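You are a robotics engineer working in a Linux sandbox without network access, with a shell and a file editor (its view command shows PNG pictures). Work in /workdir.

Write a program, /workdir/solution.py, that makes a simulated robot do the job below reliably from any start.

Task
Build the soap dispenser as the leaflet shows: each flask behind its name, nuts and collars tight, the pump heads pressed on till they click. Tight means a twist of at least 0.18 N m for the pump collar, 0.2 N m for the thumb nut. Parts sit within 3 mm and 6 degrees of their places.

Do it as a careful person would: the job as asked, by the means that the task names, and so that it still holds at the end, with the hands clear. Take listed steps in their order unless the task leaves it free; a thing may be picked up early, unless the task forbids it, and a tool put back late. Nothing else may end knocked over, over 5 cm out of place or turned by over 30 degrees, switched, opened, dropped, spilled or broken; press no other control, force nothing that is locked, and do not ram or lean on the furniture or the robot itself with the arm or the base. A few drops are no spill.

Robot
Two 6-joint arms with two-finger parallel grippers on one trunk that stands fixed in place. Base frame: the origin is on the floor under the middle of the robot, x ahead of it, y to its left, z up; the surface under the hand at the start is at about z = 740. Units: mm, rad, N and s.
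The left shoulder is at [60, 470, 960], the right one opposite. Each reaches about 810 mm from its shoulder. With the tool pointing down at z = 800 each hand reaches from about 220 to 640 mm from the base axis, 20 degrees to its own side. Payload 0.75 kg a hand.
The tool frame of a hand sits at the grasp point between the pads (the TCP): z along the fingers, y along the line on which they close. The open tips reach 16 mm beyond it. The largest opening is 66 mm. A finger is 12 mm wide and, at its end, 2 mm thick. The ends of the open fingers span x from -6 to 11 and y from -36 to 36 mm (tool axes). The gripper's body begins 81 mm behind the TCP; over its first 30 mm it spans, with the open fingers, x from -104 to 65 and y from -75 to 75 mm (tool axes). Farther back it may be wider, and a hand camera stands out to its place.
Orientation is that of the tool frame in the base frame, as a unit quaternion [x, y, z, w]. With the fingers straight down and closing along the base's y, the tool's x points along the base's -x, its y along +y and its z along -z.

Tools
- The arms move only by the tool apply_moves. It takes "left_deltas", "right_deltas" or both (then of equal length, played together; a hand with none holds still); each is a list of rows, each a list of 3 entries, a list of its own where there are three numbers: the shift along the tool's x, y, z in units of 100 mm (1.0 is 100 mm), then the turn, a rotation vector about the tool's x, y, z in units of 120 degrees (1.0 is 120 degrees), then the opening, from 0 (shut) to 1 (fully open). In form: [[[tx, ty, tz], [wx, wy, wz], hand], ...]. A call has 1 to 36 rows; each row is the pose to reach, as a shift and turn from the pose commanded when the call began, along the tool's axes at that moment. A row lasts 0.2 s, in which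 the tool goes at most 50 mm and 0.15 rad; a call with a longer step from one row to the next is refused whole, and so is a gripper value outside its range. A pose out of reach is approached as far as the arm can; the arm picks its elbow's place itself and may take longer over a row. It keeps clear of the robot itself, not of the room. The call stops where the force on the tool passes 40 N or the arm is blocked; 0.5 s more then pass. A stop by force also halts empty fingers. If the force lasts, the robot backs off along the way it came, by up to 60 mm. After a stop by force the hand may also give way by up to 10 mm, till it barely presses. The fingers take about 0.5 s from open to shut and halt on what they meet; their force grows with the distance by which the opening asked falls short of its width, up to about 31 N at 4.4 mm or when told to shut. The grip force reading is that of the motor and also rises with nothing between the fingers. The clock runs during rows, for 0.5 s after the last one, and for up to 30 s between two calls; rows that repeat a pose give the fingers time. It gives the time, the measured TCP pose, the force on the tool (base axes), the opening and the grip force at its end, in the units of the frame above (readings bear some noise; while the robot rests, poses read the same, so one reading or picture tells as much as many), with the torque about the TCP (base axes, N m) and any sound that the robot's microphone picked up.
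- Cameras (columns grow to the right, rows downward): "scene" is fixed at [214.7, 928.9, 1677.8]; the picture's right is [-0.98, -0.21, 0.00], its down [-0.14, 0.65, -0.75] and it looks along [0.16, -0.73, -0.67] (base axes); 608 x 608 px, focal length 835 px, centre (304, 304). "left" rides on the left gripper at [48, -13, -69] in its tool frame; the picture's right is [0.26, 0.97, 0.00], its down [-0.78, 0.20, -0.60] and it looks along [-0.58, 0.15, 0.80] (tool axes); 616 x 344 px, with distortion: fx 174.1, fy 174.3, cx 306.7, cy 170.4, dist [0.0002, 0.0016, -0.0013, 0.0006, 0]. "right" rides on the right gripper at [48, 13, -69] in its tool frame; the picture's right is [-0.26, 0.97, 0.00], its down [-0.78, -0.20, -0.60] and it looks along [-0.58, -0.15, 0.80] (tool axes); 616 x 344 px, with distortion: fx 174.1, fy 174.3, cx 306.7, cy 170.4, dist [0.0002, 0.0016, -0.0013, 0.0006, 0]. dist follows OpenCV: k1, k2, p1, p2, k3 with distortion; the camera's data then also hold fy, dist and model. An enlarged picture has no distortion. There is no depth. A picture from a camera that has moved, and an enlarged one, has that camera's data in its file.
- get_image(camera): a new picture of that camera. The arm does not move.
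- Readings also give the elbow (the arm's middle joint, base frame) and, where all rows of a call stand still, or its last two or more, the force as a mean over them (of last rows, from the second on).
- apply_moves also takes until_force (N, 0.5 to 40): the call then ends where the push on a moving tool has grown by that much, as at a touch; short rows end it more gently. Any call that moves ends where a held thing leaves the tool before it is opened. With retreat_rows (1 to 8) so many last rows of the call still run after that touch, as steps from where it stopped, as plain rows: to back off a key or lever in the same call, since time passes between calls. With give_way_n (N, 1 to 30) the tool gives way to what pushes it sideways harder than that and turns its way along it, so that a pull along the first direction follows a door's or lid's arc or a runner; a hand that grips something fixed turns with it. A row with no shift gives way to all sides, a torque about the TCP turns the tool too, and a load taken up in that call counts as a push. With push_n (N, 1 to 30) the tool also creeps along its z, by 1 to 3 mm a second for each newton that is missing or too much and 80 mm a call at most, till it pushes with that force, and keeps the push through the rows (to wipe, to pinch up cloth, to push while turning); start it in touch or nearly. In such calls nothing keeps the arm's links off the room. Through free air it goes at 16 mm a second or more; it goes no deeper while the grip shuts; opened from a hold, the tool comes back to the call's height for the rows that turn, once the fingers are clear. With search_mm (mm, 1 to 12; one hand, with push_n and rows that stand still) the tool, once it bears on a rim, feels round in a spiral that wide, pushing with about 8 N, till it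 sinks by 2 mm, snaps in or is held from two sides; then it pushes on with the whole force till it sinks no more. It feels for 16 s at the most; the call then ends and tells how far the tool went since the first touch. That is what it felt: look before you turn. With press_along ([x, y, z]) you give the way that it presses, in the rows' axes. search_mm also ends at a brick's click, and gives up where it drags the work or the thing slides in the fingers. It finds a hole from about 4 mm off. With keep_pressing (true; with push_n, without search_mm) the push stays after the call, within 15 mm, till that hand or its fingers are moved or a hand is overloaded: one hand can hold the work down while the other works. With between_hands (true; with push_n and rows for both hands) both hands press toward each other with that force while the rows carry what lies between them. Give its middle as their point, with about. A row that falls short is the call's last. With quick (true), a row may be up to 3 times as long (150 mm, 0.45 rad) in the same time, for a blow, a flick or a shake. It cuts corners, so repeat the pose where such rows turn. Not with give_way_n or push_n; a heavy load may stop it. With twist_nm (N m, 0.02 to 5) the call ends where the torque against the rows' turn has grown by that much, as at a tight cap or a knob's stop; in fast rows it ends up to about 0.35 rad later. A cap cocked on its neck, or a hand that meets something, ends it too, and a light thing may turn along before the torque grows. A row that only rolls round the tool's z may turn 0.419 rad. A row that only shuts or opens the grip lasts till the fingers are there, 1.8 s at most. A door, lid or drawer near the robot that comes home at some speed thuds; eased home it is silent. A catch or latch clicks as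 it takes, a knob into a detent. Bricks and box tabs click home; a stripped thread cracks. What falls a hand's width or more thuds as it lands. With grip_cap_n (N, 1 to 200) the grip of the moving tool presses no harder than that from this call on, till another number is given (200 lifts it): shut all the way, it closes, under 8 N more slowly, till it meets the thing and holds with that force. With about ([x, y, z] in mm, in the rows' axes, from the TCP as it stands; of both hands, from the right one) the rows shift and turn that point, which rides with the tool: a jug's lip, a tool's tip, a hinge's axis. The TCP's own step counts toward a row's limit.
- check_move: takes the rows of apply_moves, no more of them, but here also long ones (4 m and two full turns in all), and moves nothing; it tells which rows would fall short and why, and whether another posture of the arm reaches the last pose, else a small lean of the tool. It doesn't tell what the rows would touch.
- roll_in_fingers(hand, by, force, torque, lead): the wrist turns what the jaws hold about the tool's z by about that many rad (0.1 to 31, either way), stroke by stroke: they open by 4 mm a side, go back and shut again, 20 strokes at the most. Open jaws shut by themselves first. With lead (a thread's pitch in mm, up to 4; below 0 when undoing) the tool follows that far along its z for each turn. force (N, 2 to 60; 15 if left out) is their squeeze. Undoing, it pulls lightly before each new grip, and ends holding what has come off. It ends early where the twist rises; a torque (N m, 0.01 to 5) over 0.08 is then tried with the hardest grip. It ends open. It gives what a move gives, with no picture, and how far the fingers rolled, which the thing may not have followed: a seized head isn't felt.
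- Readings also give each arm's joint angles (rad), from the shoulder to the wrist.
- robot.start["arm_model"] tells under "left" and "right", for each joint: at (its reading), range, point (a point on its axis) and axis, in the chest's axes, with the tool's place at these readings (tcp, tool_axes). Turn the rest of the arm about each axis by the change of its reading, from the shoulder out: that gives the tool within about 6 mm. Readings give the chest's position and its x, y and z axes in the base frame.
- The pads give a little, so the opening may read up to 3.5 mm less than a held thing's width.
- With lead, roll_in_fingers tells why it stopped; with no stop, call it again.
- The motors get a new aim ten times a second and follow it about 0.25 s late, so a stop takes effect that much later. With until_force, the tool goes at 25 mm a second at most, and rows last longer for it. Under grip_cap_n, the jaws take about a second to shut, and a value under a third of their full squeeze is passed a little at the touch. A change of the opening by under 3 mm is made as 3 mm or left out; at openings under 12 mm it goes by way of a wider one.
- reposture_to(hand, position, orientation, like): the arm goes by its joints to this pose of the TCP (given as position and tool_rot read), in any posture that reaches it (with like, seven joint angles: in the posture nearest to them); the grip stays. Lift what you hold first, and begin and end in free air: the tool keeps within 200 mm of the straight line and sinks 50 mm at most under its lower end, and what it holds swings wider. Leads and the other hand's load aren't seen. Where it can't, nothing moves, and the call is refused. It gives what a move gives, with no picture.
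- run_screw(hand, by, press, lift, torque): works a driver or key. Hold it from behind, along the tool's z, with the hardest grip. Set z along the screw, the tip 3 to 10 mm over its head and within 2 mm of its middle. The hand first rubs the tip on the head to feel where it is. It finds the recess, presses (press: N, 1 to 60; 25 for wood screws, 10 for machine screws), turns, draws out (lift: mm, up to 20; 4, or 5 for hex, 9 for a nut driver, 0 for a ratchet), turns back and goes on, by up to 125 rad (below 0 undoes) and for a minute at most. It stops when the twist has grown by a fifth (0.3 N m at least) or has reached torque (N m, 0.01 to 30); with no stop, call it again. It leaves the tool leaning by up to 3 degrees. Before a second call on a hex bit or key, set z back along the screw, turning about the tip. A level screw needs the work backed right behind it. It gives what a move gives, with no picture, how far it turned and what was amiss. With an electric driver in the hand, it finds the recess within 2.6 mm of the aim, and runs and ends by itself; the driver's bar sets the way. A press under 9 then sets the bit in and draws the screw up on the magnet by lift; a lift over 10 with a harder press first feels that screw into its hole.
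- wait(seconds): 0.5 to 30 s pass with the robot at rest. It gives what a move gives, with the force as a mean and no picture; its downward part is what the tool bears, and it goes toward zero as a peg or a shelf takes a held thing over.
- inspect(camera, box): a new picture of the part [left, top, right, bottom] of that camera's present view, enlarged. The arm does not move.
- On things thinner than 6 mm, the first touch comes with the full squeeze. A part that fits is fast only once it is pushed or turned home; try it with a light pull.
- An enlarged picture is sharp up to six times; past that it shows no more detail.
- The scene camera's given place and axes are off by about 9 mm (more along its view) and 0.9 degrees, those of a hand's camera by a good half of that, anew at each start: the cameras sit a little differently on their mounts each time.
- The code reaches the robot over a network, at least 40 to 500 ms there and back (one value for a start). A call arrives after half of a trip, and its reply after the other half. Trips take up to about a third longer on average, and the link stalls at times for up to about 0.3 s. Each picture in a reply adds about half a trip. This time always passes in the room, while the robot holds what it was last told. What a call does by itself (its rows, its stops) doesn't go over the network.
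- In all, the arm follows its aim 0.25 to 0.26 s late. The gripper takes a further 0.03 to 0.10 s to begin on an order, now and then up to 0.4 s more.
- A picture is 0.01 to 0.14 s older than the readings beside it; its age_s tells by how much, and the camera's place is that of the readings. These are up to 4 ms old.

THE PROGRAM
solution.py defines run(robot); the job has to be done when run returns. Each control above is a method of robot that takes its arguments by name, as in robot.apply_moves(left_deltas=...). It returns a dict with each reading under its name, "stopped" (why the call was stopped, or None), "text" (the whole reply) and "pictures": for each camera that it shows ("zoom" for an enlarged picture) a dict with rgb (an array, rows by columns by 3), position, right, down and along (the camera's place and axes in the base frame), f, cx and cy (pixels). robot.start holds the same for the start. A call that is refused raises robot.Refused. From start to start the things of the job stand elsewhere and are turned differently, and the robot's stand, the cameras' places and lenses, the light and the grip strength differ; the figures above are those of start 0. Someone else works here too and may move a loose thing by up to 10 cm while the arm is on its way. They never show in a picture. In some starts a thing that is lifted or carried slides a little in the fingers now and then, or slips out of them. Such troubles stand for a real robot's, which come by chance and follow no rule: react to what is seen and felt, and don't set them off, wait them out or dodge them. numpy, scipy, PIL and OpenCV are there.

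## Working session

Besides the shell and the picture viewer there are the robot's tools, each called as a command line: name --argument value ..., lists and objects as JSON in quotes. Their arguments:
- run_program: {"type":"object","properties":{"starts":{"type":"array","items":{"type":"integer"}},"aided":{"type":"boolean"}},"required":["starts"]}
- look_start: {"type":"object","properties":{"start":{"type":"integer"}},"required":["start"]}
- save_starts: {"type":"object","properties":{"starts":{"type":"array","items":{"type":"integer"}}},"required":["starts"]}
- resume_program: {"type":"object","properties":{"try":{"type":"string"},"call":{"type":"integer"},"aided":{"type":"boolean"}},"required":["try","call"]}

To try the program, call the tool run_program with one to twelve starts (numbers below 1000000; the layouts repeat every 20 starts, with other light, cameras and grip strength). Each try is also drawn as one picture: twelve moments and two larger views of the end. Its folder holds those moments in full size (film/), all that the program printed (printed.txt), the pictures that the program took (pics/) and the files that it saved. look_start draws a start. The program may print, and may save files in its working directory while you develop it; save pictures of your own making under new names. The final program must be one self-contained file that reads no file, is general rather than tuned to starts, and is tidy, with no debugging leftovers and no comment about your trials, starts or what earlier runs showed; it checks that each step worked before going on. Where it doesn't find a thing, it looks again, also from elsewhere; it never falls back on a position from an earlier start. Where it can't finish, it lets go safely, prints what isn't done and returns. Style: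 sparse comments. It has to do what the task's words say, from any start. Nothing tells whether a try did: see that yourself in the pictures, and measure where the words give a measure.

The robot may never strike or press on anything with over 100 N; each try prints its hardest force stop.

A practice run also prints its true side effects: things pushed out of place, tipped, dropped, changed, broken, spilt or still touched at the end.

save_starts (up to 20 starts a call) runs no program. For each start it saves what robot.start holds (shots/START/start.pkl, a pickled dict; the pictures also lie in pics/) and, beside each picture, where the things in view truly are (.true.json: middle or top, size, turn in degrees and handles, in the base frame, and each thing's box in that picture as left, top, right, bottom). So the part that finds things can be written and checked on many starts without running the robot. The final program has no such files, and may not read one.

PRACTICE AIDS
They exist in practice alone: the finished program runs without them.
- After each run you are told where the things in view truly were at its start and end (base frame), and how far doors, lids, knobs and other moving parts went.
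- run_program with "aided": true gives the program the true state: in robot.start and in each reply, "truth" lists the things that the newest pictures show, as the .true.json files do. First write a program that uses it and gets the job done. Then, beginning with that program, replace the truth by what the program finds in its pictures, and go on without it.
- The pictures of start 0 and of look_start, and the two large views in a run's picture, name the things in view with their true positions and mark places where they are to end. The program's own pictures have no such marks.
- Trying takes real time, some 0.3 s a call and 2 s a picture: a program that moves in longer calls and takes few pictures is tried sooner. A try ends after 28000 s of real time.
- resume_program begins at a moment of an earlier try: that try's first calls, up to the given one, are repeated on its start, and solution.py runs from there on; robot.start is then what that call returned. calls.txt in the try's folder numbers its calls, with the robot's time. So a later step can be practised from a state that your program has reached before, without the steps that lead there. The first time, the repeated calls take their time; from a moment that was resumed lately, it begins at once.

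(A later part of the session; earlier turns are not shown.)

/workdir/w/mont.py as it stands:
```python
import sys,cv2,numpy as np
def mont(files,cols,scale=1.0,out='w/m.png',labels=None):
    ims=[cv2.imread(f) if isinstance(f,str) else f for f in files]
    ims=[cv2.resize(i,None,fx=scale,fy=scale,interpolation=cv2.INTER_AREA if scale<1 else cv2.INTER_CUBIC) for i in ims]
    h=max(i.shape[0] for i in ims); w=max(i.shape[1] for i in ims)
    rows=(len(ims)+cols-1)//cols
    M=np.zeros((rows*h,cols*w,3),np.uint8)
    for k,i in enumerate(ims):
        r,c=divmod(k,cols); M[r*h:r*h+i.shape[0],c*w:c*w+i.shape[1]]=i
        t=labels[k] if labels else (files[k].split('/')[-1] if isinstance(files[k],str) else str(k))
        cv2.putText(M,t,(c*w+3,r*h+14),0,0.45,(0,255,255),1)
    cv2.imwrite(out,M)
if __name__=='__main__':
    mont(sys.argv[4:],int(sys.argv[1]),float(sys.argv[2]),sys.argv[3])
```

run_program --starts '[2]' --aided true

```text
start 2: the program ran to its end; ended at 3 s after 12 calls; force stops 0; side effects: none; picture: runs/002_start2/film.png
truly, at the start (base frame, mm): shampoo flask middle [496.0, 226.0, 809.0], turned -97.0 degrees; pump insert middle [574.0, -168.0, 821.0], turned -92.0 degrees; body wash flask middle [588.0, 272.0, 809.0], turned -91.0 degrees; pump insert middle [572.0, -223.0, 821.0], turned -92.0 degrees; lotion flask middle [500.0, 316.0, 809.0], turned -85.0 degrees; pump insert middle [569.0, -278.0, 821.0], turned -92.0 degrees; locking yoke middle [342.0, 33.0, 766.0], turned -92.0 degrees; drip tray middle [393.0, 271.0, 761.0], turned -92.0 degrees; pump collar middle [490.0, -154.0, 760.0], turned -92.0 degrees; pump head middle [409.0, -150.0, 763.0], turned -92.0 degrees; pump collar middle [487.0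, -217.0, 760.0], turned -92.0 degrees; pump head middle [406.0, -213.0, 763.0], turned -92.0 degrees; pump collar middle [472.0, -276.0, 760.0], turned -13.0 degrees; pump head middle [403.0, -276.0, 763.0], turned -92.0 degrees; thumb nut middle [334.0, -167.0, 758.0], turned -92.0 degrees; thumb nut middle [333.0, -256.0, 758.0], turned 45.0 degrees
truly, at the end (base frame, mm): shampoo flask middle [496.0, 226.0, 809.0], turned -97.0 degrees; pump insert middle [574.0, -168.0, 821.0], turned -92.0 degrees; body wash flask middle [588.0, 272.0, 809.0], turned -91.0 degrees; pump insert middle [572.0, -223.0, 821.0], turned -92.0 degrees; lotion flask middle [500.0, 316.0, 809.0], turned -85.0 degrees; pump insert middle [569.0, -278.0, 821.0], turned -92.0 degrees; locking yoke middle [342.0, 33.0, 766.0], turned -92.0 degrees; drip tray middle [393.0, 271.0, 761.0], turned -92.0 degrees; pump collar middle [490.0, -154.0, 760.0], turned -92.0 degrees; pump head middle [409.0, -150.0, 763.0], turned -92.0 degrees; pump collar middle [487.0, -217.0, 760.0], turned -92.0 degrees; pump head middle [406.0, -213.0, 763.0], turned -92.0 degrees; pump collar middle [472.0, -276.0, 760.0], turned -13.0 degrees; pump head middle [403.0, -276.0, 763.0], turned -92.0 degrees; thumb nut middle [334.0, -167.0, 758.0], turned -92.0 degrees; thumb nut middle [333.0, -256.0, 758.0], turned 45.0 degrees
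[ 292.1,   80. , 1081.4]), 'right': array([-0.2526,  0.9673,  0.0218]), 'down': array([0.7845, 0.1915, 0.5899]), 'along': array([ 0.5665,  0.1661, -0.8072]), 'f': 175.8, 'cx': 307.6, 'cy': 170.9, 'age_s': 0.12} (346, 616, 3)
taken
[{'name': 'shampoo flask', 'centre': [496.0, 226.0, 809.0], 'size': [44.0, 44.0, 114.0], 'yaw': -97.0, 'tilt': 0, 'foot_top_z': [752.0, 866.0]}, {'name': 'pump insert', 'centre': [574.0, -168.0, 821.0], 'size': [23.0, 23.0, 131.0], 'yaw': -92.0, 'tilt': 0, 'foot_top_z': [756.0, 887.0]}, {'name': 'body wash flask', 'centre': [588.0, 272.0, 809.0], 'size': [44.0, 44.0, 114.0], 'yaw': -91.0, 'tilt': 0, 'foot_top_z': [752.0, 866.0]}, {'name': 'pump insert', 'centre': [572.0, -223.0, 821.0], 'size': [23.0, 23.0, 131.0], 'yaw': -92.0, 'tilt': 0, 'foot_top_z': [756.0, 887.0]}, {'name': 'lotion flask', 'centre': [500.0, 316.0, 809.0], 'size': [44.0, 44.0, 114.0], 'yaw': -85.0, 'tilt': 0, 'foot_top_z': [752.0, 866.0]}, {'name': 'pump insert', 'centre': [569.0, -278.0, 821.0], 'size': [23.0, 23.0, 131.0], 'yaw': -92.0, 'tilt': 0, 'foot_top_z': [756.0, 887.0]}, {'name': 'locking yoke', 'centre': [342.0, 33.0, 766.0], 'size': [246.0, 42.0, 5.0], 'yaw': -92.0, 'tilt': 0, 'foot_top_z': [764.0, 769.0]}, {'name': 'drip tray', 'centre': [393.0, 271.0, 761.0], 'size': [170.0, 42.0, 18.0], 'yaw': -92.0, 'tilt': 0, 'foot_top_z': [752.0, 770.0]}, {'name': 'pump collar', 'centre': [490.0, -154.0, 760.0], 'size': [32.0, 32.0, 16.0], 'yaw': -92.0, 'tilt': 0, 'foot_top_z': [752.0, 768.0]}, {'name': 'pump head', 'centre': [409.0, -150.0, 763.0], 'size': [25.0, 46.0, 22.0], 'yaw': -92.0, 'tilt': 0, 'foot_top_z': [752.0, 774.0]}, {'name': 'pump collar', 'centre': [487.0, -217.0, 760.0], 'size': [32.0, 32.0, 16.0], 'yaw': -92.0, 'tilt': 0, 'foot_top_z': [752.0, 768.0]}, {'name':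 'pump head', 'centre': [406.0, -213.0, 763.0], 'size': [25.0, 46.0, 22.0], 'yaw': -92.0, 'tilt': 0, 'foot_top_z': [752.0, 774.0]}, {'name': 'pump collar', 'centre': [472.0, -276.0, 760.0], 'size': [32.0, 32.0, 16.0], 'yaw': -13.0, 'tilt': 0, 'foot_top_z': [752.0, 768.0]}, {'name': 'pump head', 'centre': [403.0, -276.0, 763.0], 'size': [25.0, 46.0, 22.0], 'yaw': -92.0, 'tilt': 0, 'foot_top_z': [752.0, 774.0]}, {'name': 'thumb nut', 'centre': [334.0, -167.0, 758.0], 'size': [26.0, 25.0, 13.0], 'yaw': -92.0, 'tilt': 0, 'foot_top_z': [752.0, 765.0]}, {'name': 'thumb nut', 'centre': [333.0, -256.0, 758.0], 'size': [26.0, 25.0, 13.0], 'yaw': 45.0, 'tilt': 0, 'foot_top_z': [752.0, 765.0]}]
```

```bash
cd /workdir; ls -R runs | head -60; cat runs/002_start2/calls.txt; head -c 1500 runs/002_start2/printed.txt; python3 w/mont.py 3 1.0 w/m.png runs/002_start2/pics/00[1-9]_zoom.png
```

```text
runs:
002_start2

runs/002_start2:
calls.txt
film
film.png
pics
printed.txt
solution.py

runs/002_start2/film:
00_0s.png
01_0s.png
02_0s.png
03_0s.png
04_0s.png
05_0s.png
06_3s.png
07_3s.png
08_3s.png
09_3s.png
10_3s.png
11_3s.png

runs/002_start2/pics:
000_left.json
000_left.png
000_right.json
000_right.png
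000_scene.json
000_scene.png
001_zoom.json
001_zoom.png
002_zoom.json
002_zoom.png
003_zoom.json
003_zoom.png
004_zoom.json
004_zoom.png
005_zoom.json
005_zoom.png
006_zoom.json
006_zoom.png
007_zoom.json
007_zoom.png
008_zoom.json
008_zoom.png
009_zoom.json
009_zoom.png
010_zoom.json
010_zoom.png
011_zoom.json
011_zoom.png
012_left.json
012_left.png
1 0.1 s inspect
2 0.3 s inspect
3 0.5 s inspect
4 0.8 s inspect
5 1.0 s inspect
6 1.2 s inspect
7 1.5 s inspect
8 1.7 s inspect
9 1.9 s inspect
10 2.2 s inspect
11 2.4 s inspect
12 2.6 s get_image
4.34 times; it has an f, cx and cy of its own
{'position': array([  12.7, -409.3, 1548.1]), 'right': array([ 0.7046, -0.7096,  0.    ]), 'down': array([-0.5365, -0.5328, -0.6545]), 'along': array([ 0.4644,  0.4611, -0.7561]), 'f': 2750.2, 'cx': 495.1, 'cy': -26.1, 'age_s': 0.112} (608, 608, 3)
{'position': array([ 292.1,   80. , 1081.4]), 'right': array([-0.2526,  0.9673,  0.0218]), 'down': array([0.7845, 0.1915, 0.5899]), 'along': array([ 0.5665,  0.1661, -0.8072]), 'f': 604.5, 'cx': 244.7, 'cy': 243.6, 'age_s': 0.1} (346, 616, 3)
{'position': array([ 292.1,   80. , 1081.4]), 'right': array([-0.2526,  0.9673,  0.0218]), 'down': array([0.7845, 0.1915, 0.5899]), 'along': array([ 0.5665,  0.1661, -0.8072]), 'f': 175.8, 'cx': 307.6, 'cy': 170.9, 'age_s': 0.12} (346, 616, 3)
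taken
[{'name': 'shampoo flask', 'centre': [496.0, 226.0, 809.0], 'size': [44.0, 44.0, 114.0], 'yaw': -97.0, 'tilt': 0, 'foot_top_z': [752.0, 866.0]}, {'name': 'pump insert', 'centre': [574.0, -168.0, 821.0], 'size': [23.0, 23.0, 131.0], 'yaw': -92.0, 'tilt': 0, 'foot_top_z': [756.0, 887.0]}, {'name': 'body wash flask', 'centre': [588.0, 272.0, 809.0], 'size': [44.0, 44.0, 114.0], 'yaw': -91.0, 'tilt': 0, 'foot_top_z': [752.0, 866.0]}, {'name': 'pump insert', 'centre': [572.0, -223.0, 821.0], 'size': [23.0, 23.0, 131.0], 'yaw': -92.0, 'tilt': 0, 'foot_top_z': [756.0, 887.0]}, {'name': 'lotion flask', 'centre': [500.0, 316.0, 809.0], 'size': [44.0, 44.0, 114.0], 'yaw': -85.0, 'tilt': 0, 'foot_top_z': [752.0, 8
```

View /workdir/w/m.png

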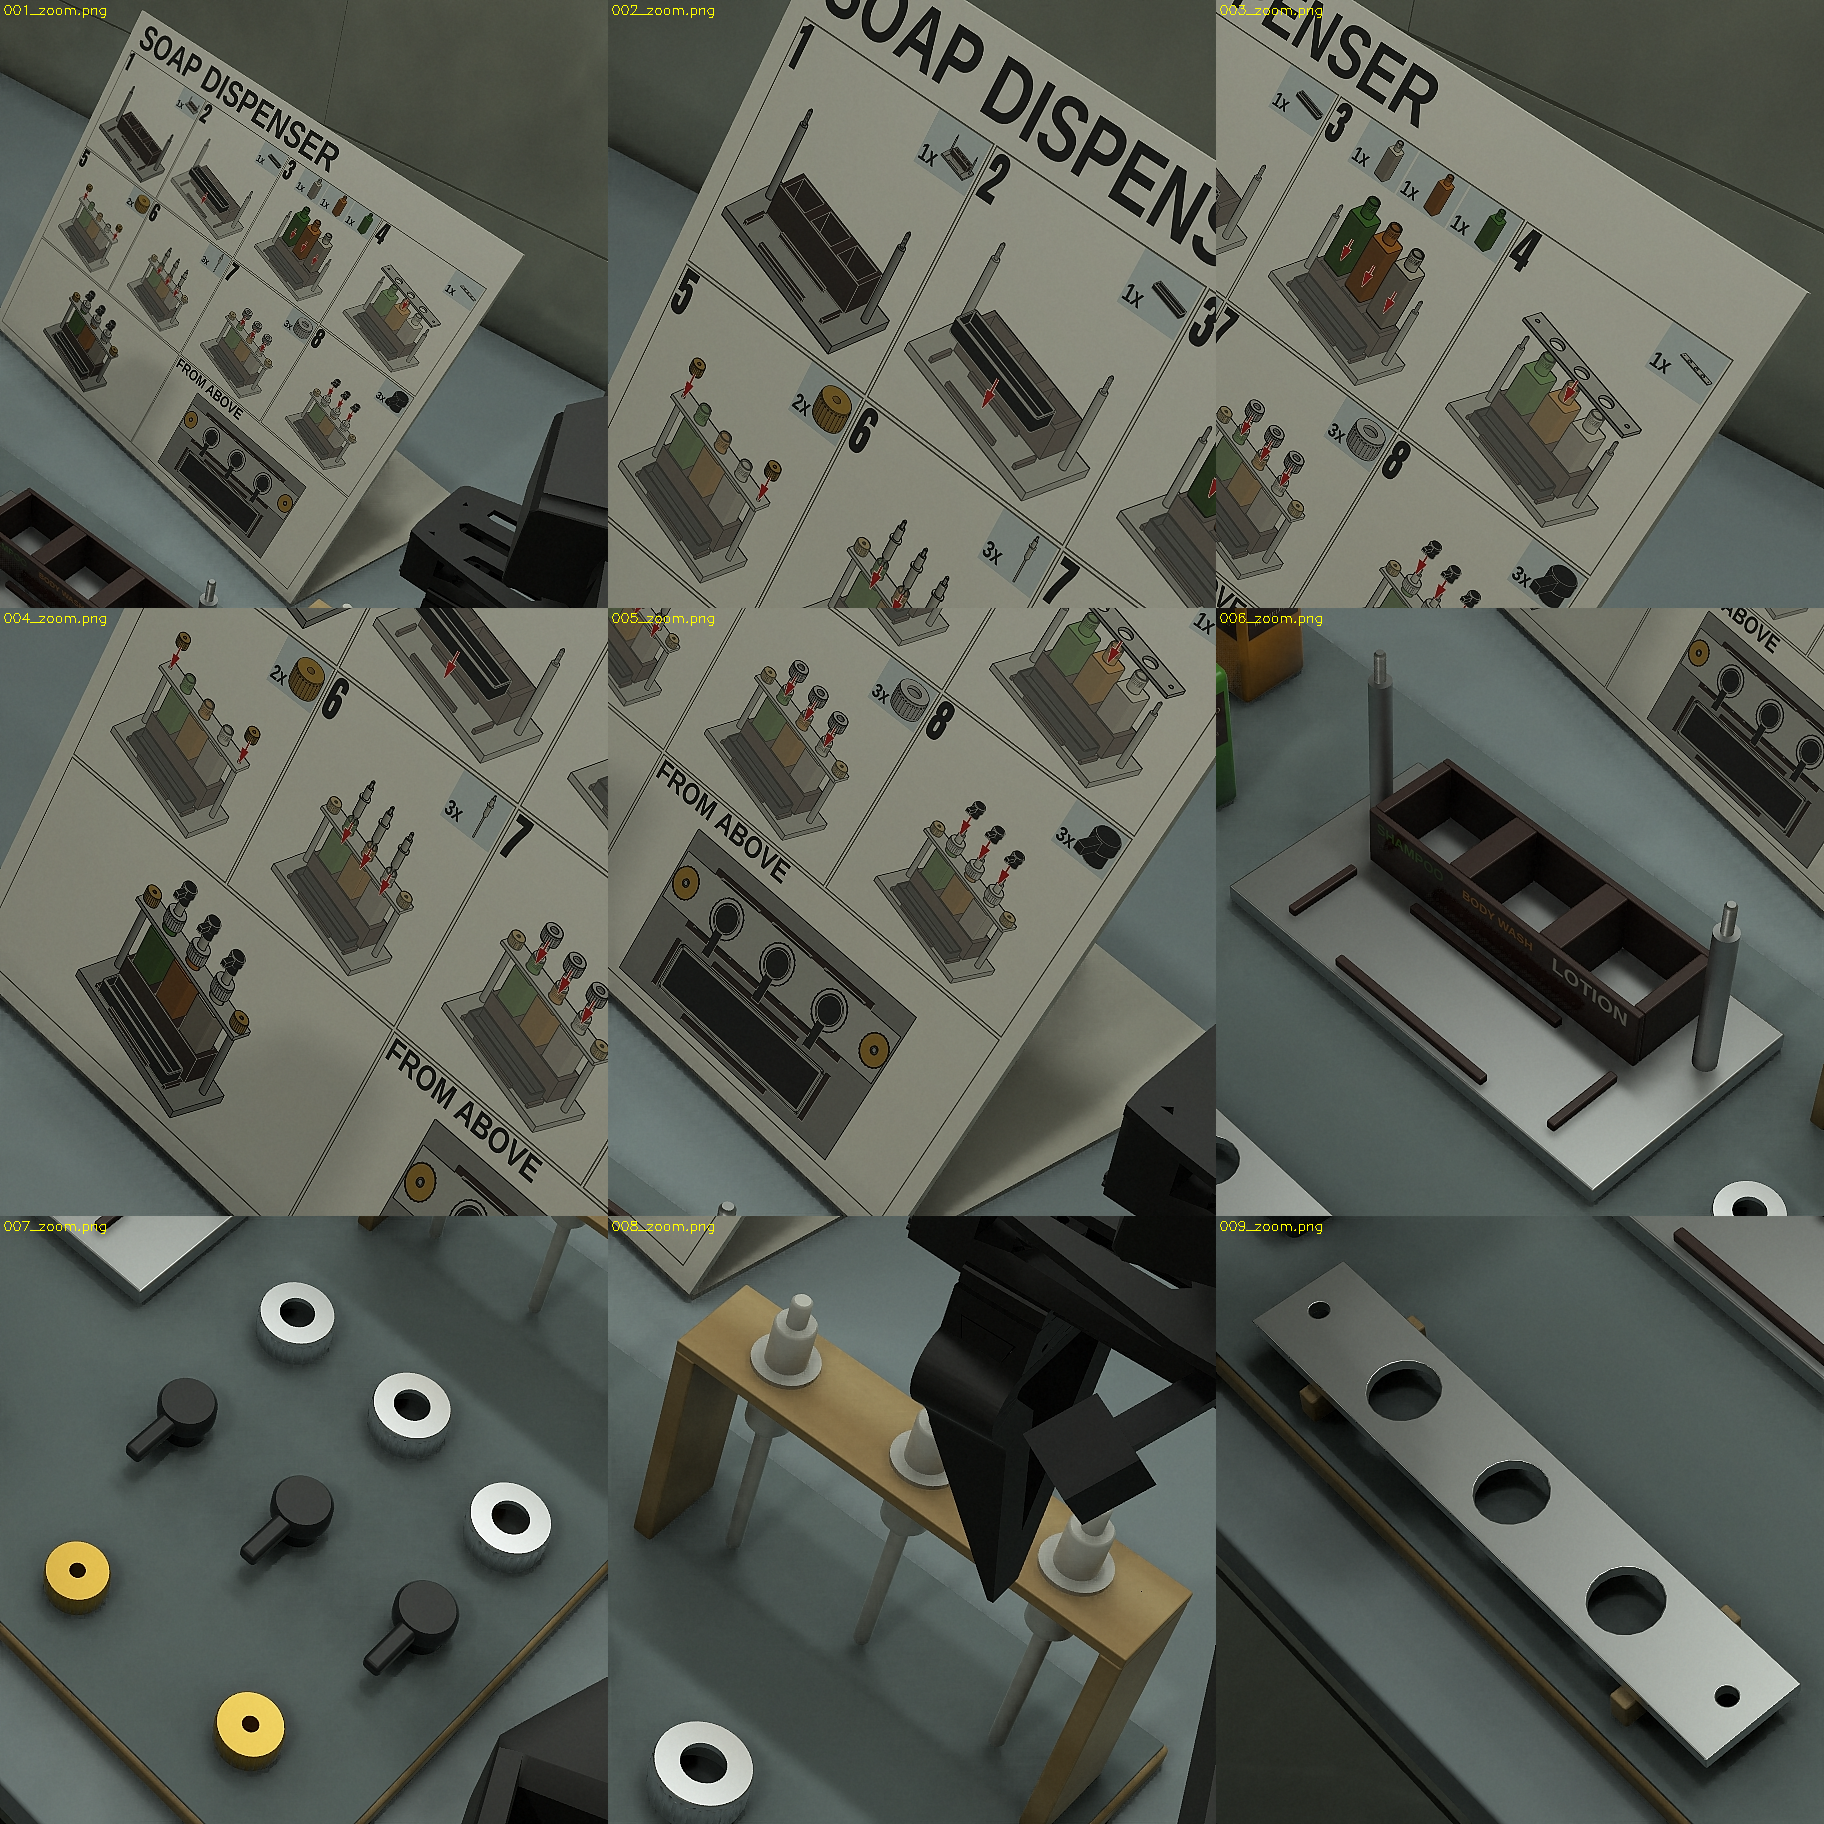

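View /workdir/runs/002_start2/film.png

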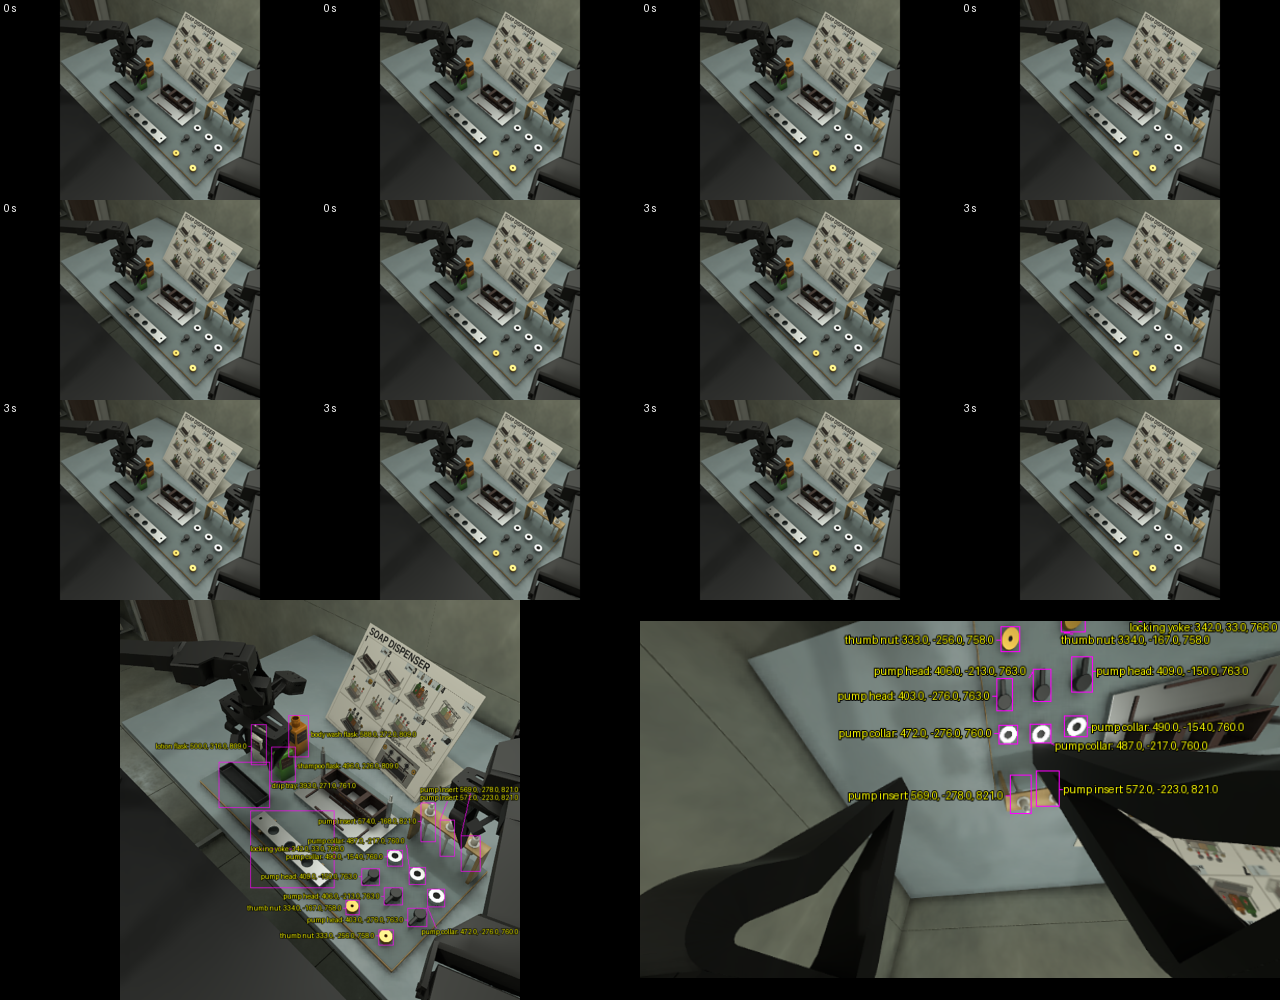

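```bash
cd /workdir; cat > solution.py <<'E'
import numpy as np, time, os
from scipy.spatial.transform import Rotation as Rot
def run(robot):
    print(os.cpu_count())
    def show(tag,r,t):
        print(tag,'real %.2f'%(time.time()-t),'clock',r.get('clock'),r.get('right_position'),np.degrees((Rot.from_quat([0,1,0,0]).inv()*Rot.from_quat(r['right_tool_rot'])).as_rotvec()).round(2),r['right_ft_force'],r['right_joint angles'],list(r['pictures']),r['stopped'])
    show('start',robot.start,time.time())
    t=time.time(); r=robot.apply_moves(right_deltas=[[[0,0,0],[0,0,0],1]]); show('still',r,t); print(r['text']); print(r.keys())
    for d in [(0,0,.2),(0,0,-.2),(0,0,.01),(0,0,.01),(0,0,.01),(0,0,.01),(0,0,.01),(0,0,.01),(0,0,.01),(0,0,.01),(.2,0,0),(-.01,0,0),(-.01,0,0),(-.01,0,0),(-.01,0,0),(-.01,0,0),(-.01,0,0),(0,.2,0),(0,-.01,0),(0,-.01,0),(0,-.01,0),(0,-.01,0),(0,-.01,0),(0,-.01,0)]:
        t=time.time(); r=robot.apply_moves(right_deltas=[[list(d),[0,0,0],1]]); show(str(d),r,t)
    t=time.time(); r=robot.wait(seconds=2); show('wait',r,t); print(r['text'])
    t=time.time(); r=robot.get_image(camera='right'); print(time.time()-t, r.keys())
    t=time.time(); r=robot.inspect(camera='right',box=[250,100,353,158]); print(time.time()-t, r.keys(), r['text'])
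    t=time.time(); r=robot.inspect(camera='right',box=[250,100,353,203]); print(time.time()-t, r['pictures']['zoom']['rgb'].shape, r['text'])
    t=time.time(); r=robot.check_move(right_deltas=[[[0,0,2],[0,0,0],1],[[-4,0,2],[0,0,0],1]]); print(time.time()-t, r)
E
```

```text
(no output)
```

run_program --starts '[2]'

```text
start 2: the program ran to its end; ended at 25 s after 30 calls; force stops 0; side effects: none; picture: runs/003_start2/film.png
truly, at the start (base frame, mm): shampoo flask middle [496.0, 226.0, 809.0], turned -97.0 degrees; pump insert middle [574.0, -168.0, 821.0], turned -92.0 degrees; body wash flask middle [588.0, 272.0, 809.0], turned -91.0 degrees; pump insert middle [572.0, -223.0, 821.0], turned -92.0 degrees; lotion flask middle [500.0, 316.0, 809.0], turned -85.0 degrees; pump insert middle [569.0, -278.0, 821.0], turned -92.0 degrees; locking yoke middle [342.0, 33.0, 766.0], turned -92.0 degrees; drip tray middle [393.0, 271.0, 761.0], turned -92.0 degrees; pump collar middle [490.0, -154.0, 760.0], turned -92.0 degrees; pump head middle [409.0, -150.0, 763.0], turned -92.0 degrees; pump collar middle [487.0, -217.0, 760.0], turned -92.0 degrees; pump head middle [406.0, -213.0, 763.0], turned -92.0 degrees; pump collar middle [472.0, -276.0, 760.0], turned -13.0 degrees; pump head middle [403.0, -276.0, 763.0], turned -92.0 degrees; thumb nut middle [334.0, -167.0, 758.0], turned -92.0 degrees; thumb nut middle [333.0, -256.0, 758.0], turned 45.0 degrees
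truly, at the end (base frame, mm): shampoo flask middle [496.0, 226.0, 809.0], turned -97.0 degrees; pump insert middle [574.0, -168.0, 821.0], turned -92.0 degrees; body wash flask middle [588.0, 272.0, 809.0], turned -91.0 degrees; pump insert middle [572.0, -223.0, 821.0], turned -92.0 degrees; lotion flask middle [500.0, 316.0, 809.0], turned -85.0 degrees; pump insert middle [569.0, -278.0, 821.0], turned -92.0 degrees; locking yoke middle [342.0, 33.0, 766.0], turned -92.0 degrees; drip tray middle [393.0, 271.0, 761.0], turned -92.0 degrees; pump collar middle [490.0, -154.0, 760.0], turned -92.0 degrees; pump head middle [409.0, -150.0, 763.0], turned -92.0 degrees; pump collar middle [487.0, -217.0, 760.0], turned -92.0 degrees; pump head middle [406.0, -213.0, 763.0], turned -92.0 degrees; pump collar middle [472.0, -276.0, 760.0], turned -13.0 degrees; pump head middle [403.0, -276.0, 763.0], turned -92.0 degrees; thumb nut middle [334.0, -167.0, 758.0], turned -92.0 degrees; thumb nut middle [333.0, -256.0, 758.0], turned 45.0 degrees
 -318.8, 1051.7] [ 0.46  1.26 -0.23] [-6.3, -2.9, -2.3] [0.429, 0.028, 0.0, 1.564, 0.0, 1.573, 0.424] [] None
(0, -0.01, 0) real 1.08 clock 18.0 [390.5, -318.8, 1051.7] [ 0.46  1.26 -0.23] [-3.0, -1.3, -0.1] [0.429, 0.028, 0.0, 1.564, 0.0, 1.573, 0.424] [] None
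(0, -0.01, 0) real 1.18 clock 18.8 [390.5, -318.8, 1051.7] [ 0.46  1.26 -0.23] [-2.7, -0.8, -1.1] [0.429, 0.028, 0.0, 1.564, 0.0, 1.573, 0.424] [] None
(0, -0.01, 0) real 1.21 clock 19.7 [390.6, -318.9, 1051.7] [ 0.46  1.26 -0.23] [-0.3, -0.9, -1.6] [0.429, 0.028, 0.0, 1.564, 0.0, 1.573, 0.424] [] None
(0, -0.01, 0) real 0.92 clock 20.6 [390.8, -319.6, 1051.8] [ 0.46  1.26 -0.23] [0.5, 1.4, 0.3] [0.428, 0.028, 0.0, 1.564, 0.0, 1.573, 0.422] [] None
(0, -0.01, 0) real 1.40 clock 21.4 [391.0, -320.1, 1051.8] [ 0.46  1.26 -0.23] [0.5, 1.2, 1.3] [0.426, 0.028, 0.0, 1.564, 0.0, 1.573, 0.422] [] None
wait real 3.36 clock 24.1 [391.0, -320.1, 1051.8] [ 0.46  1.26 -0.23] [0.2, 1.1, 0.7] [0.426, 0.028, 0.0, 1.564, 0.0, 1.573, 0.422] [] None
clock: 24.1
left_position: [340.5, 94.9, 1012.3]
left_tool_rot: [0.002, 1.0, 0.01, -0.007]
left_ft_force: [2.0, -2.3, 0.7]
left_mean force: [1.87, -2.16, 1.65]
left_wrist_torque: [0.07, 0.11, 0.0]
left_grip_width: 66.1
left_grasp_force: 0.0
left_joint angles: [0.929, 0.405, 0.0, 1.166, 0.0, 1.593, 0.925]
left_elbow: [163.9, 331.1, 1212.1]
right_position: [391.0, -320.1, 1051.8]
right_tool_rot: [-0.002, 1.0, -0.004, -0.011]
right_ft_force: [0.2, 1.1, 0.7]
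right_mean force: [0.22, 1.06, 0.66]
right_wrist_torque: [-0.02, 0.09, -0.08]
right_grip_width: 66.1
right_grasp_force: 0.0
right_joint angles: [0.426, 0.028, 0.0, 1.564, 0.0, 1.573, 0.422]
right_elbow: [121.9, -441.9, 1258.1]
chest position: [-0.1, -0.0, 959.9]
chest axes: [[1.0, 0.0, 0.0], [0.0, 1.0, 0.0], [0.0, 0.0, 1.0]]
0.6866538524627686 dict_keys(['stopped', 'text', 'taken', 'pictures'])
0.7080726623535156 dict_keys(['stopped', 'text', '5.98 times; it has an f, cx and cy of its own', 'pictures']) 5.98 times; it has an f, cx and cy of its own
0.7135112285614014 (346, 616, 3) 3.37 times; it has an f, cx and cy of its own
0.4899775981903076 {'stopped': None, 'text': 'right hand would fall short: row 2 (row 2: joint 2 at its end (1 is at the shoulder); short by 153.0 mm and 0.0 rad; no clear posture reaches the last pose from here)', 'right hand would fall short': 'row 2 (row 2: joint 2 at its end (1 is at the shoulder); short by 153.0 mm and 0.0 rad; no clear posture reaches the last pose from here)', 'pictures': {}}
```

```bash
cd /workdir; d=$(ls -d runs/* | tail -1); cat $d/printed.txt; ls $d/pics | wc -l
```

```text
2
start real 0.00 clock 0.0 [405.7, -336.6, 1060.1] [ 0.34  1.15 -0.23] [0.7, 0.1, 0.3] [0.368, 0.051, 0.0, 1.51, 0.0, 1.602, 0.365] ['scene', 'right', 'left'] None
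still real 1.27 clock 0.8 [405.7, -336.6, 1060.1] [ 0.34  1.15 -0.23] [-0.5, -0.1, 0.1] [0.368, 0.051, 0.0, 1.51, 0.0, 1.602, 0.365] [] None
clock: 0.8
left_position: [340.5, 94.9, 1012.3]
left_tool_rot: [0.002, 1.0, 0.01, -0.007]
left_ft_force: [2.1, -2.1, 1.3]
left_mean force: [1.62, -2.02, 1.1]
left_wrist_torque: [0.03, 0.09, -0.02]
left_grip_width: 66.1
left_grasp_force: 0.1
left_joint angles: [0.929, 0.405, 0.0, 1.166, 0.0, 1.593, 0.925]
left_elbow: [163.9, 331.1, 1212.1]
right_position: [405.7, -336.6, 1060.1]
right_tool_rot: [-0.002, 1.0, -0.003, -0.01]
right_ft_force: [-0.5, -0.1, 0.1]
right_mean force: [-0.88, -0.54, -0.38]
right_wrist_torque: [0.08, -0.04, -0.01]
right_grip_width: 66.1
right_grasp_force: 0.0
right_joint angles: [0.368, 0.051, 0.0, 1.51, 0.0, 1.602, 0.365]
right_elbow: [130.1, -442.9, 1257.0]
right joints allow a turn about the tool's z of: [2.618, -3.316]
chest position: [-0.1, -0.0, 959.9]
chest axes: [[1.0, 0.0, 0.0], [0.0, 1.0, 0.0], [0.0, 0.0, 1.0]]
dict_keys(['stopped', 'text', 'clock', 'left_position', 'left_tool_rot', 'left_ft_force', 'left_mean force', 'left_wrist_torque', 'left_grip_width', 'left_grasp_force', 'left_joint angles', 'left_elbow', 'right_position', 'right_tool_rot', 'right_ft_force', 'right_mean force', 'right_wrist_torque', 'right_grip_width', 'right_grasp_force', 'right_joint angles', 'right_elbow', "right joints allow a turn about the tool's z of", 'chest position', 'chest axes', 'pictures'])
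(0, 0, 0.2) real 1.15 clock 1.7 [406.6, -336.1, 1042.5] [ 0.34  0.8  -0.23] [3.3, 0.8, 2.2] [0.368, 0.051, 0.0, 1.566, 0.0, 1.539, 0.365] [] None
(0, 0, -0.2) real 1.07 clock 2.5 [404.8, -336.8, 1057.6] [ 0.46  1.38 -0.11] [-5.4, -1.7, -3.9] [0.368, 0.051, 0.0, 1.517, 0.0, 1.6, 0.365] [] None
(0, 0, 0.01) real 1.00 clock 3.4 [404.8, -336.8, 1058.0] [ 0.46  1.38 -0.11] [-5.5, -2.0, -4.8] [0.368, 0.051, 0.0, 1.517, 0.0, 1.602, 0.365] [] None
(0, 0, 0.01) real 0.90 clock 4.2 [404.8, -336.8, 1058.0] [ 0.46  1.38 -0.11] [-6.4, -2.4, -2.1] [0.368, 0.051, 0.0, 1.517, 0.0, 1.602, 0.365] [] None
(0, 0, 0.01) real 0.89 clock 5.1 [405.6, -336.5, 1058.0] [ 0.46  1.15 -0.23] [0.1, 0.3, 1.5] [0.368, 0.051, 0.0, 1.517, 0.0, 1.595, 0.365] [] None
(0, 0, 0.01) real 1.44 clock 5.9 [406.4, -336.2, 1058.0] [ 0.34  0.92 -0.23] [2.5, 0.8, 2.9] [0.368, 0.051, 0.0, 1.517, 0.0, 1.592, 0.365] [] None
(0, 0, 0.01) real 0.90 clock 6.8 [406.9, -336.0, 1057.4] [ 0.34  0.8  -0.23] [3.8, 1.2, 2.8] [0.368, 0.051, 0.0, 1.518, 0.0, 1.588, 0.365] [] None
(0, 0, 0.01) real 1.17 clock 7.7 [407.0, -336.1, 1056.3] [ 0.34  0.8  -0.23] [3.5, 1.8, 3.3] [0.368, 0.051, 0.0, 1.522, 0.0, 1.585, 0.365] [] None
(0, 0, 0.01) real 1.05 clock 8.5 [407.1, -336.1, 1056.2] [ 0.34  0.8  -0.23] [2.2, 2.3, 3.4] [0.368, 0.051, 0.0, 1.522, 0.0, 1.583, 0.365] [] None
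(0, 0, 0.01) real 1.04 clock 9.4 [407.3, -335.9, 1055.4] [ 0.23  0.69 -0.23] [3.0, 0.5, 3.5] [0.368, 0.051, 0.0, 1.524, 0.0, 1.58, 0.365] [] None
(0.2, 0, 0) real 1.19 clock 10.2 [389.3, -337.2, 1050.0] [ 0.46  1.38 -0.23] [7.2, 2.5, 3.2] [0.384, 0.003, 0.0, 1.6, 0.0, 1.564, 0.379] [] None
(-0.01, 0, 0) real 1.31 clock 11.1 [388.7, -337.5, 1049.6] [ 0.57  1.49 -0.23] [5.2, 1.2, 1.0] [0.384, 0.002, 0.0, 1.604, 0.0, 1.564, 0.38] [] None
(-0.01, 0, 0) real 0.99 clock 11.9 [388.7, -337.5, 1049.6] [ 0.57  1.49 -0.23] [1.7, 0.3, 0.1] [0.384, 0.002, 0.0, 1.604, 0.0, 1.564, 0.38] [] None
(-0.01, 0, 0) real 1.39 clock 12.8 [388.7, -337.5, 1049.6] [ 0.57  1.49 -0.23] [0.8, -0.6, -0.5] [0.384, 0.002, 0.0, 1.604, 0.0, 1.564, 0.379] [] None
(-0.01, 0, 0) real 1.14 clock 13.7 [388.7, -337.5, 1049.5] [ 0.57  1.49 -0.23] [-2.8, -1.5, -2.4] [0.384, 0.002, 0.0, 1.604, 0.0, 1.564, 0.379] [] None
(-0.01, 0, 0) real 1.00 clock 14.5 [388.9, -337.2, 1050.7] [ 0.57  1.38 -0.23] [-5.2, -2.8, -4.5] [0.384, 0.002, 0.0, 1.6, 0.0, 1.567, 0.379] [] None
(-0.01, 0, 0) real 1.01 clock 15.4 [389.2, -337.3, 1051.0] [ 0.46  1.38 -0.23] [-6.4, -3.2, -4.8] [0.384, 0.002, 0.0, 1.599, 0.0, 1.567, 0.379] [] None
(0, 0.2, 0) real 1.44 clock 16.2 [390.0, -319.1, 1051.6] [ 0.46  1.26 -0.34] [-7.3, -4.0, -3.9] [0.429, 0.026, 0.0, 1.567, 0.0, 1.571, 0.422] [] None
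(0, -0.01, 0) real 1.01 clock 17.1 [390.5, -318.8, 1051.7] [ 0.46  1.26 -0.23] [-6.3, -2.9, -2.3] [0.429, 0.028, 0.0, 1.564, 0.0, 1.573, 0.424] [] None
(0, -0.01, 0) real 1.08 clock 18.0 [390.5, -318.8, 1051.7] [ 0.46  1.26 -0.23] [-3.0, -1.3, -0.1] [0.429, 0.028, 0.0, 1.564, 0.0, 1.573, 0.424] [] None
(0, -0.01, 0) real 1.18 clock 18.8 [390.5, -318.8, 1051.7] [ 0.46  1.26 -0.23] [-2.7, -0.8, -1.1] [0.429, 0.028, 0.0, 1.564, 0.0, 1.573, 0.424] [] None
(0, -0.01, 0) real 1.21 clock 19.7 [390.6, -318.9, 1051.7] [ 0.46  1.26 -0.23] [-0.3, -0.9, -1.6] [0.429, 0.028, 0.0, 1.564, 0.0, 1.573, 0.424] [] None
(0, -0.01, 0) real 0.92 clock 20.6 [390.8, -319.6, 1051.8] [ 0.46  1.26 -0.23] [0.5, 1.4, 0.3] [0.428, 0.028, 0.0, 1.564, 0.0, 1.573, 0.422] [] None
(0, -0.01, 0) real 1.40 clock 21.4 [391.0, -320.1, 1051.8] [ 0.46  1.26 -0.23] [0.5, 1.2, 1.3] [0.426, 0.028, 0.0, 1.564, 0.0, 1.573, 0.422] [] None
wait real 3.36 clock 24.1 [391.0, -320.1, 1051.8] [ 0.46  1.26 -0.23] [0.2, 1.1, 0.7] [0.426, 0.028, 0.0, 1.564, 0.0, 1.573, 0.422] [] None
clock: 24.1
left_position: [340.5, 94.9, 1012.3]
left_tool_rot: [0.002, 1.0, 0.01, -0.007]
left_ft_force: [2.0, -2.3, 0.7]
left_mean force: [1.87, -2.16, 1.65]
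left_wrist_torque: [0.07, 0.11, 0.0]
left_grip_width: 66.1
left_grasp_force: 0.0
left_joint angles: [0.929, 0.405, 0.0, 1.166, 0.0, 1.593, 0.925]
left_elbow: [163.9, 331.1, 1212.1]
right_position: [391.0, -320.1, 1051.8]
right_tool_rot: [-0.002, 1.0, -0.004, -0.011]
right_ft_force: [0.2, 1.1, 0.7]
right_mean force: [0.22, 1.06, 0.66]
right_wrist_torque: [-0.02, 0.09, -0.08]
right_grip_width: 66.1
right_grasp_force: 0.0
right_joint angles: [0.426, 0.028, 0.0, 1.564, 0.0, 1.573, 0.422]
right_elbow: [121.9, -441.9, 1258.1]
chest position: [-0.1, -0.0, 959.9]
chest axes: [[1.0, 0.0, 0.0], [0.0, 1.0, 0.0], [0.0, 0.0, 1.0]]
0.6866538524627686 dict_keys(['stopped', 'text', 'taken', 'pictures'])
0.7080726623535156 dict_keys(['stopped', 'text', '5.98 times; it has an f, cx and cy of its own', 'pictures']) 5.98 times; it has an f, cx and cy of its own
0.7135112285614014 (346, 616, 3) 3.37 times; it has an f, cx and cy of its own
0.4899775981903076 {'stopped': None, 'text': 'right hand would fall short: row 2 (row 2: joint 2 at its end (1 is at the shoulder); short by 153.0 mm and 0.0 rad; no clear posture reaches the last pose from here)', 'right hand would fall short': 'row 2 (row 2: joint 2 at its end (1 is at the shoulder); short by 153.0 mm and 0.0 rad; no clear posture reaches the last pose from here)', 'pictures': {}}
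12
```

```bash
cd /workdir; cat > w/mot0.py <<'E'
import numpy as np, time, os, json, pickle
from scipy.spatial.transform import Rotation as Rot
DOWN=Rot.from_quat([0,1,0,0]).as_matrix()
def pose(p,R=np.eye(3)):
    T=np.eye(4);T[:3,:3]=R;T[:3,3]=p;return T
def rv(v): return Rot.from_rotvec(v).as_matrix()
def down(p,yaw=0,pitch=0):
    return pose(p,rv([0,0,np.radians(yaw)])@rv([0,np.radians(pitch),0])@DOWN)
LOG=[]
class Arm:
    def __init__(s,robot,side):
        s.robot=robot;s.side=side;s.take(robot.start);s.cmd=s.T.copy();s.grip=1.0
    def take(s,r):
        s.r=r;s.T=pose(r[s.side+'_position'],Rot.from_quat(r[s.side+'_tool_rot']).as_matrix());s.q=np.array(r[s.side+'_joint angles'])
    def play(s,poses,**kw):
        for i in range(0,len(poses),36):
            rows=[]
            for P in poses[i:i+36]:
                D=np.linalg.inv(s.cmd)@P
                rows.append([(D[:3,3]/100).tolist(),(Rot.from_matrix(D[:3,:3]).as_rotvec()/np.radians(120)).tolist(),s.grip])
            r=s.robot.apply_moves(**{s.side+'_deltas':rows},**kw)
            s.cmd=P.copy();s.take(r)
            LOG.append(dict(kind='move',side=s.side,cmd=s.cmd.copy(),r={k:v for k,v in r.items() if k!='pictures'}))
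            if r['stopped']: print('STOPPED',r['stopped']); break
        return r
    def move(s,T,step=40,astep=0.14,hold=1,**kw):
        w=Rot.from_matrix(s.cmd[:3,:3].T@T[:3,:3]).as_rotvec();d=T[:3,3]-s.cmd[:3,3]
        n=int(max(1,np.ceil(np.linalg.norm(d)/step),np.ceil(np.linalg.norm(w)/astep)))
        return s.play([pose(s.cmd[:3,3]+d*k/n,s.cmd[:3,:3]@rv(w*k/n)) for k in range(1,n+1)]+[T]*hold,**kw)
    def shot(s,box=None,cam=None):
        cam=cam or s.side
        r=s.robot.inspect(camera=cam,box=box) if box else s.robot.get_image(camera=cam)
        p=list(r['pictures'].values())[0]
        LOG.append(dict(kind='pic',side=s.side,cam=cam,box=box,cmd=s.cmd.copy(),T=s.T.copy(),q=s.q.copy(),pic=p,width=s.r[s.side+'_grip_width']))
        return p
def dump():
    pickle.dump(LOG,open('log.pkl','wb'))
E
cat w/mot0.py > solution.py; cat >> solution.py <<'E'
def run(robot):
    L=Arm(robot,'left');R=Arm(robot,'right')
    L.move(down([380,300,1050]))
    R.move(down([420,-200,1000]))
    Z=[[205,20,411,135],[205,100,411,215],[50,40,256,155],[360,40,566,155]]
    for T in [down([470,20,1000]),down([430,20,930]),down([380,20,850]),down([480,-60,930],60),down([520,20,960],0,25),down([480,-220,930]),down([400,-220,830])]:
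        if T[2,3]<900: R.move(down([T[0,3],T[1,3],930]))
        R.move(T); print(R.T[:3,3]-T[:3,3], np.degrees(Rot.from_matrix(T[:3,:3].T@R.T[:3,:3]).as_rotvec()).round(2),R.q)
        R.shot()
        for b in Z: R.shot(b)
        if T[2,3]<900: R.move(down([T[0,3],T[1,3],930]))
    R.move(down([380,-300,1050]))
    for T in [down([470,280,980]),down([400,270,920]),down([480,150,960],-40),down([480,20,960]),down([480,80,930],-70),down([340,30,850])]:
        if T[2,3]<900: L.move(down([T[0,3],T[1,3],930]))
        L.move(T); print(L.T[:3,3]-T[:3,3], np.degrees(Rot.from_matrix(T[:3,:3].T@L.T[:3,:3]).as_rotvec()).round(2),L.q)
        L.shot()
        for b in Z: L.shot(b)
    dump()
E
```

```text
(no output)
```

run_program --starts '[2]'

```text
start 2: the program ran to its end; ended at 50 s after 86 calls; force stops 1, the hardest at 51 N; side effects: none; picture: runs/004_start2/film.png
truly, at the start (base frame, mm): shampoo flask middle [496.0, 226.0, 809.0], turned -97.0 degrees; pump insert middle [574.0, -168.0, 821.0], turned -92.0 degrees; body wash flask middle [588.0, 272.0, 809.0], turned -91.0 degrees; pump insert middle [572.0, -223.0, 821.0], turned -92.0 degrees; lotion flask middle [500.0, 316.0, 809.0], turned -85.0 degrees; pump insert middle [569.0, -278.0, 821.0], turned -92.0 degrees; locking yoke middle [342.0, 33.0, 766.0], turned -92.0 degrees; drip tray middle [393.0, 271.0, 761.0], turned -92.0 degrees; pump collar middle [490.0, -154.0, 760.0], turned -92.0 degrees; pump head middle [409.0, -150.0, 763.0], turned -92.0 degrees; pump collar middle [487.0, -217.0, 760.0], turned -92.0 degrees; pump head middle [406.0, -213.0, 763.0], turned -92.0 degrees; pump collar middle [472.0, -276.0, 760.0], turned -13.0 degrees; pump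 head middle [403.0, -276.0, 763.0], turned -92.0 degrees; thumb nut middle [334.0, -167.0, 758.0], turned -92.0 degrees; thumb nut middle [333.0, -256.0, 758.0], turned 45.0 degrees
truly, at the end (base frame, mm): shampoo flask middle [497.0, 225.0, 809.0], turned -97.0 degrees; pump insert middle [578.0, -168.0, 821.0], turned -92.0 degrees; body wash flask middle [589.0, 272.0, 809.0], turned -91.0 degrees; pump insert middle [576.0, -223.0, 821.0], turned -92.0 degrees; lotion flask middle [500.0, 315.0, 809.0], turned -85.0 degrees; pump insert middle [576.0, -278.0, 821.0], turned -93.0 degrees; locking yoke middle [345.0, 30.0, 766.0], turned -92.0 degrees; drip tray middle [394.0, 268.0, 761.0], turned -92.0 degrees; pump collar middle [494.0, -155.0, 760.0], turned -92.0 degrees; pump head middle [413.0, -152.0, 763.0], turned -92.0 degrees; pump collar middle [491.0, -218.0, 760.0], turned -92.0 degrees; pump head middle [411.0, -215.0, 763.0], turned -92.0 degrees; pump collar middle [477.0, -278.0, 760.0], turned -13.0 degrees; pump head middle [409.0, -278.0, 763.0], turned -92.0 degrees; thumb nut middle [338.0, -170.0, 758.0], turned -92.0 degrees; thumb nut middle [338.0, -259.0, 758.0], turned 45.0 degrees
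[-20.2 -95.6  -3.7] [ 0.8   0.34 -0.23] [ 0.794  0.927  0.     0.29  -0.007  1.937  0.787]
[-17.7 -94.6  -8.8] [1.03 0.34 0.  ] [ 0.846  0.681  0.     1.005 -0.007  1.471  0.846]
[-17.5 -94.6   3.1] [ 0.   -0.57  0.11] [ 0.922  0.611  0.     1.367 -0.009  1.157  0.925]
[-22.7 -95.3  -0.3] [0.3  0.17 0.41] [ 0.672  0.569  0.     1.173 -0.007  1.401 -0.367]
[ -45.1 -139.4  -20.5] [  8.63 -13.08 -35.16] [0.682 1.04  0.    0.278 0.059 2.007 0.07 ]
[ 75.1 -41.4 -25.1] [-11.38 -11.15 -40.6 ] [ 0.325  0.567  0.     1.286  0.223  1.112 -0.469]
STOPPED stopped in row 3 (right hand): the arm was blocked (hand on something outside); the commanded pose is now the measured one
STOPPED stopped in row 4 (right hand): the force on the tool passed its limit at 51 N (the readings are from after the stop); the commanded pose is now the measured one
[171.3 -37.7  49.7] [-10.72 -18.02 -41.57] [ 0.325  0.583  0.     1.365  0.244  0.904 -0.532]
[-4.2 -2.7 -5.4] [0.23 0.8  0.11] [0.44  0.339 0.    1.395 0.01  1.421 0.435]
[ 0.5 -2.  -7. ] [0.   1.15 0.11] [0.531 0.232 0.    1.772 0.01  1.155 0.525]
[-1.1  1.  -2.8] [ 0.49  0.68 -0.38] [ 0.648  0.649  0.     0.941  0.009  1.564 -0.045]
[-0.3 62.3 -3.6] [ 0.12  0.46 19.7 ] [0.744 1.002 0.    0.283 0.005 1.862 0.401]
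[ 17.7  55.2 -14.8] [ 1.24  0.96 19.35] [ 0.651  0.799  0.     0.81   0.003  1.56  -0.908]
[ 11.3 107.5   0.7] [ 0.35  0.   19.34] [0.85  0.45  0.    1.66  0.005 1.03  0.508]
```

```bash
cd /workdir; d=$(ls -d runs/* | tail -1); ls $d;  python3 w/mont.py 3 1.0 w/m.png $(ls $d/pics/*_right.png $d/pics/*_left.png | grep -v 000_)
```

```text
calls.txt
film
film.png
log.pkl
pics
printed.txt
solution.py
```

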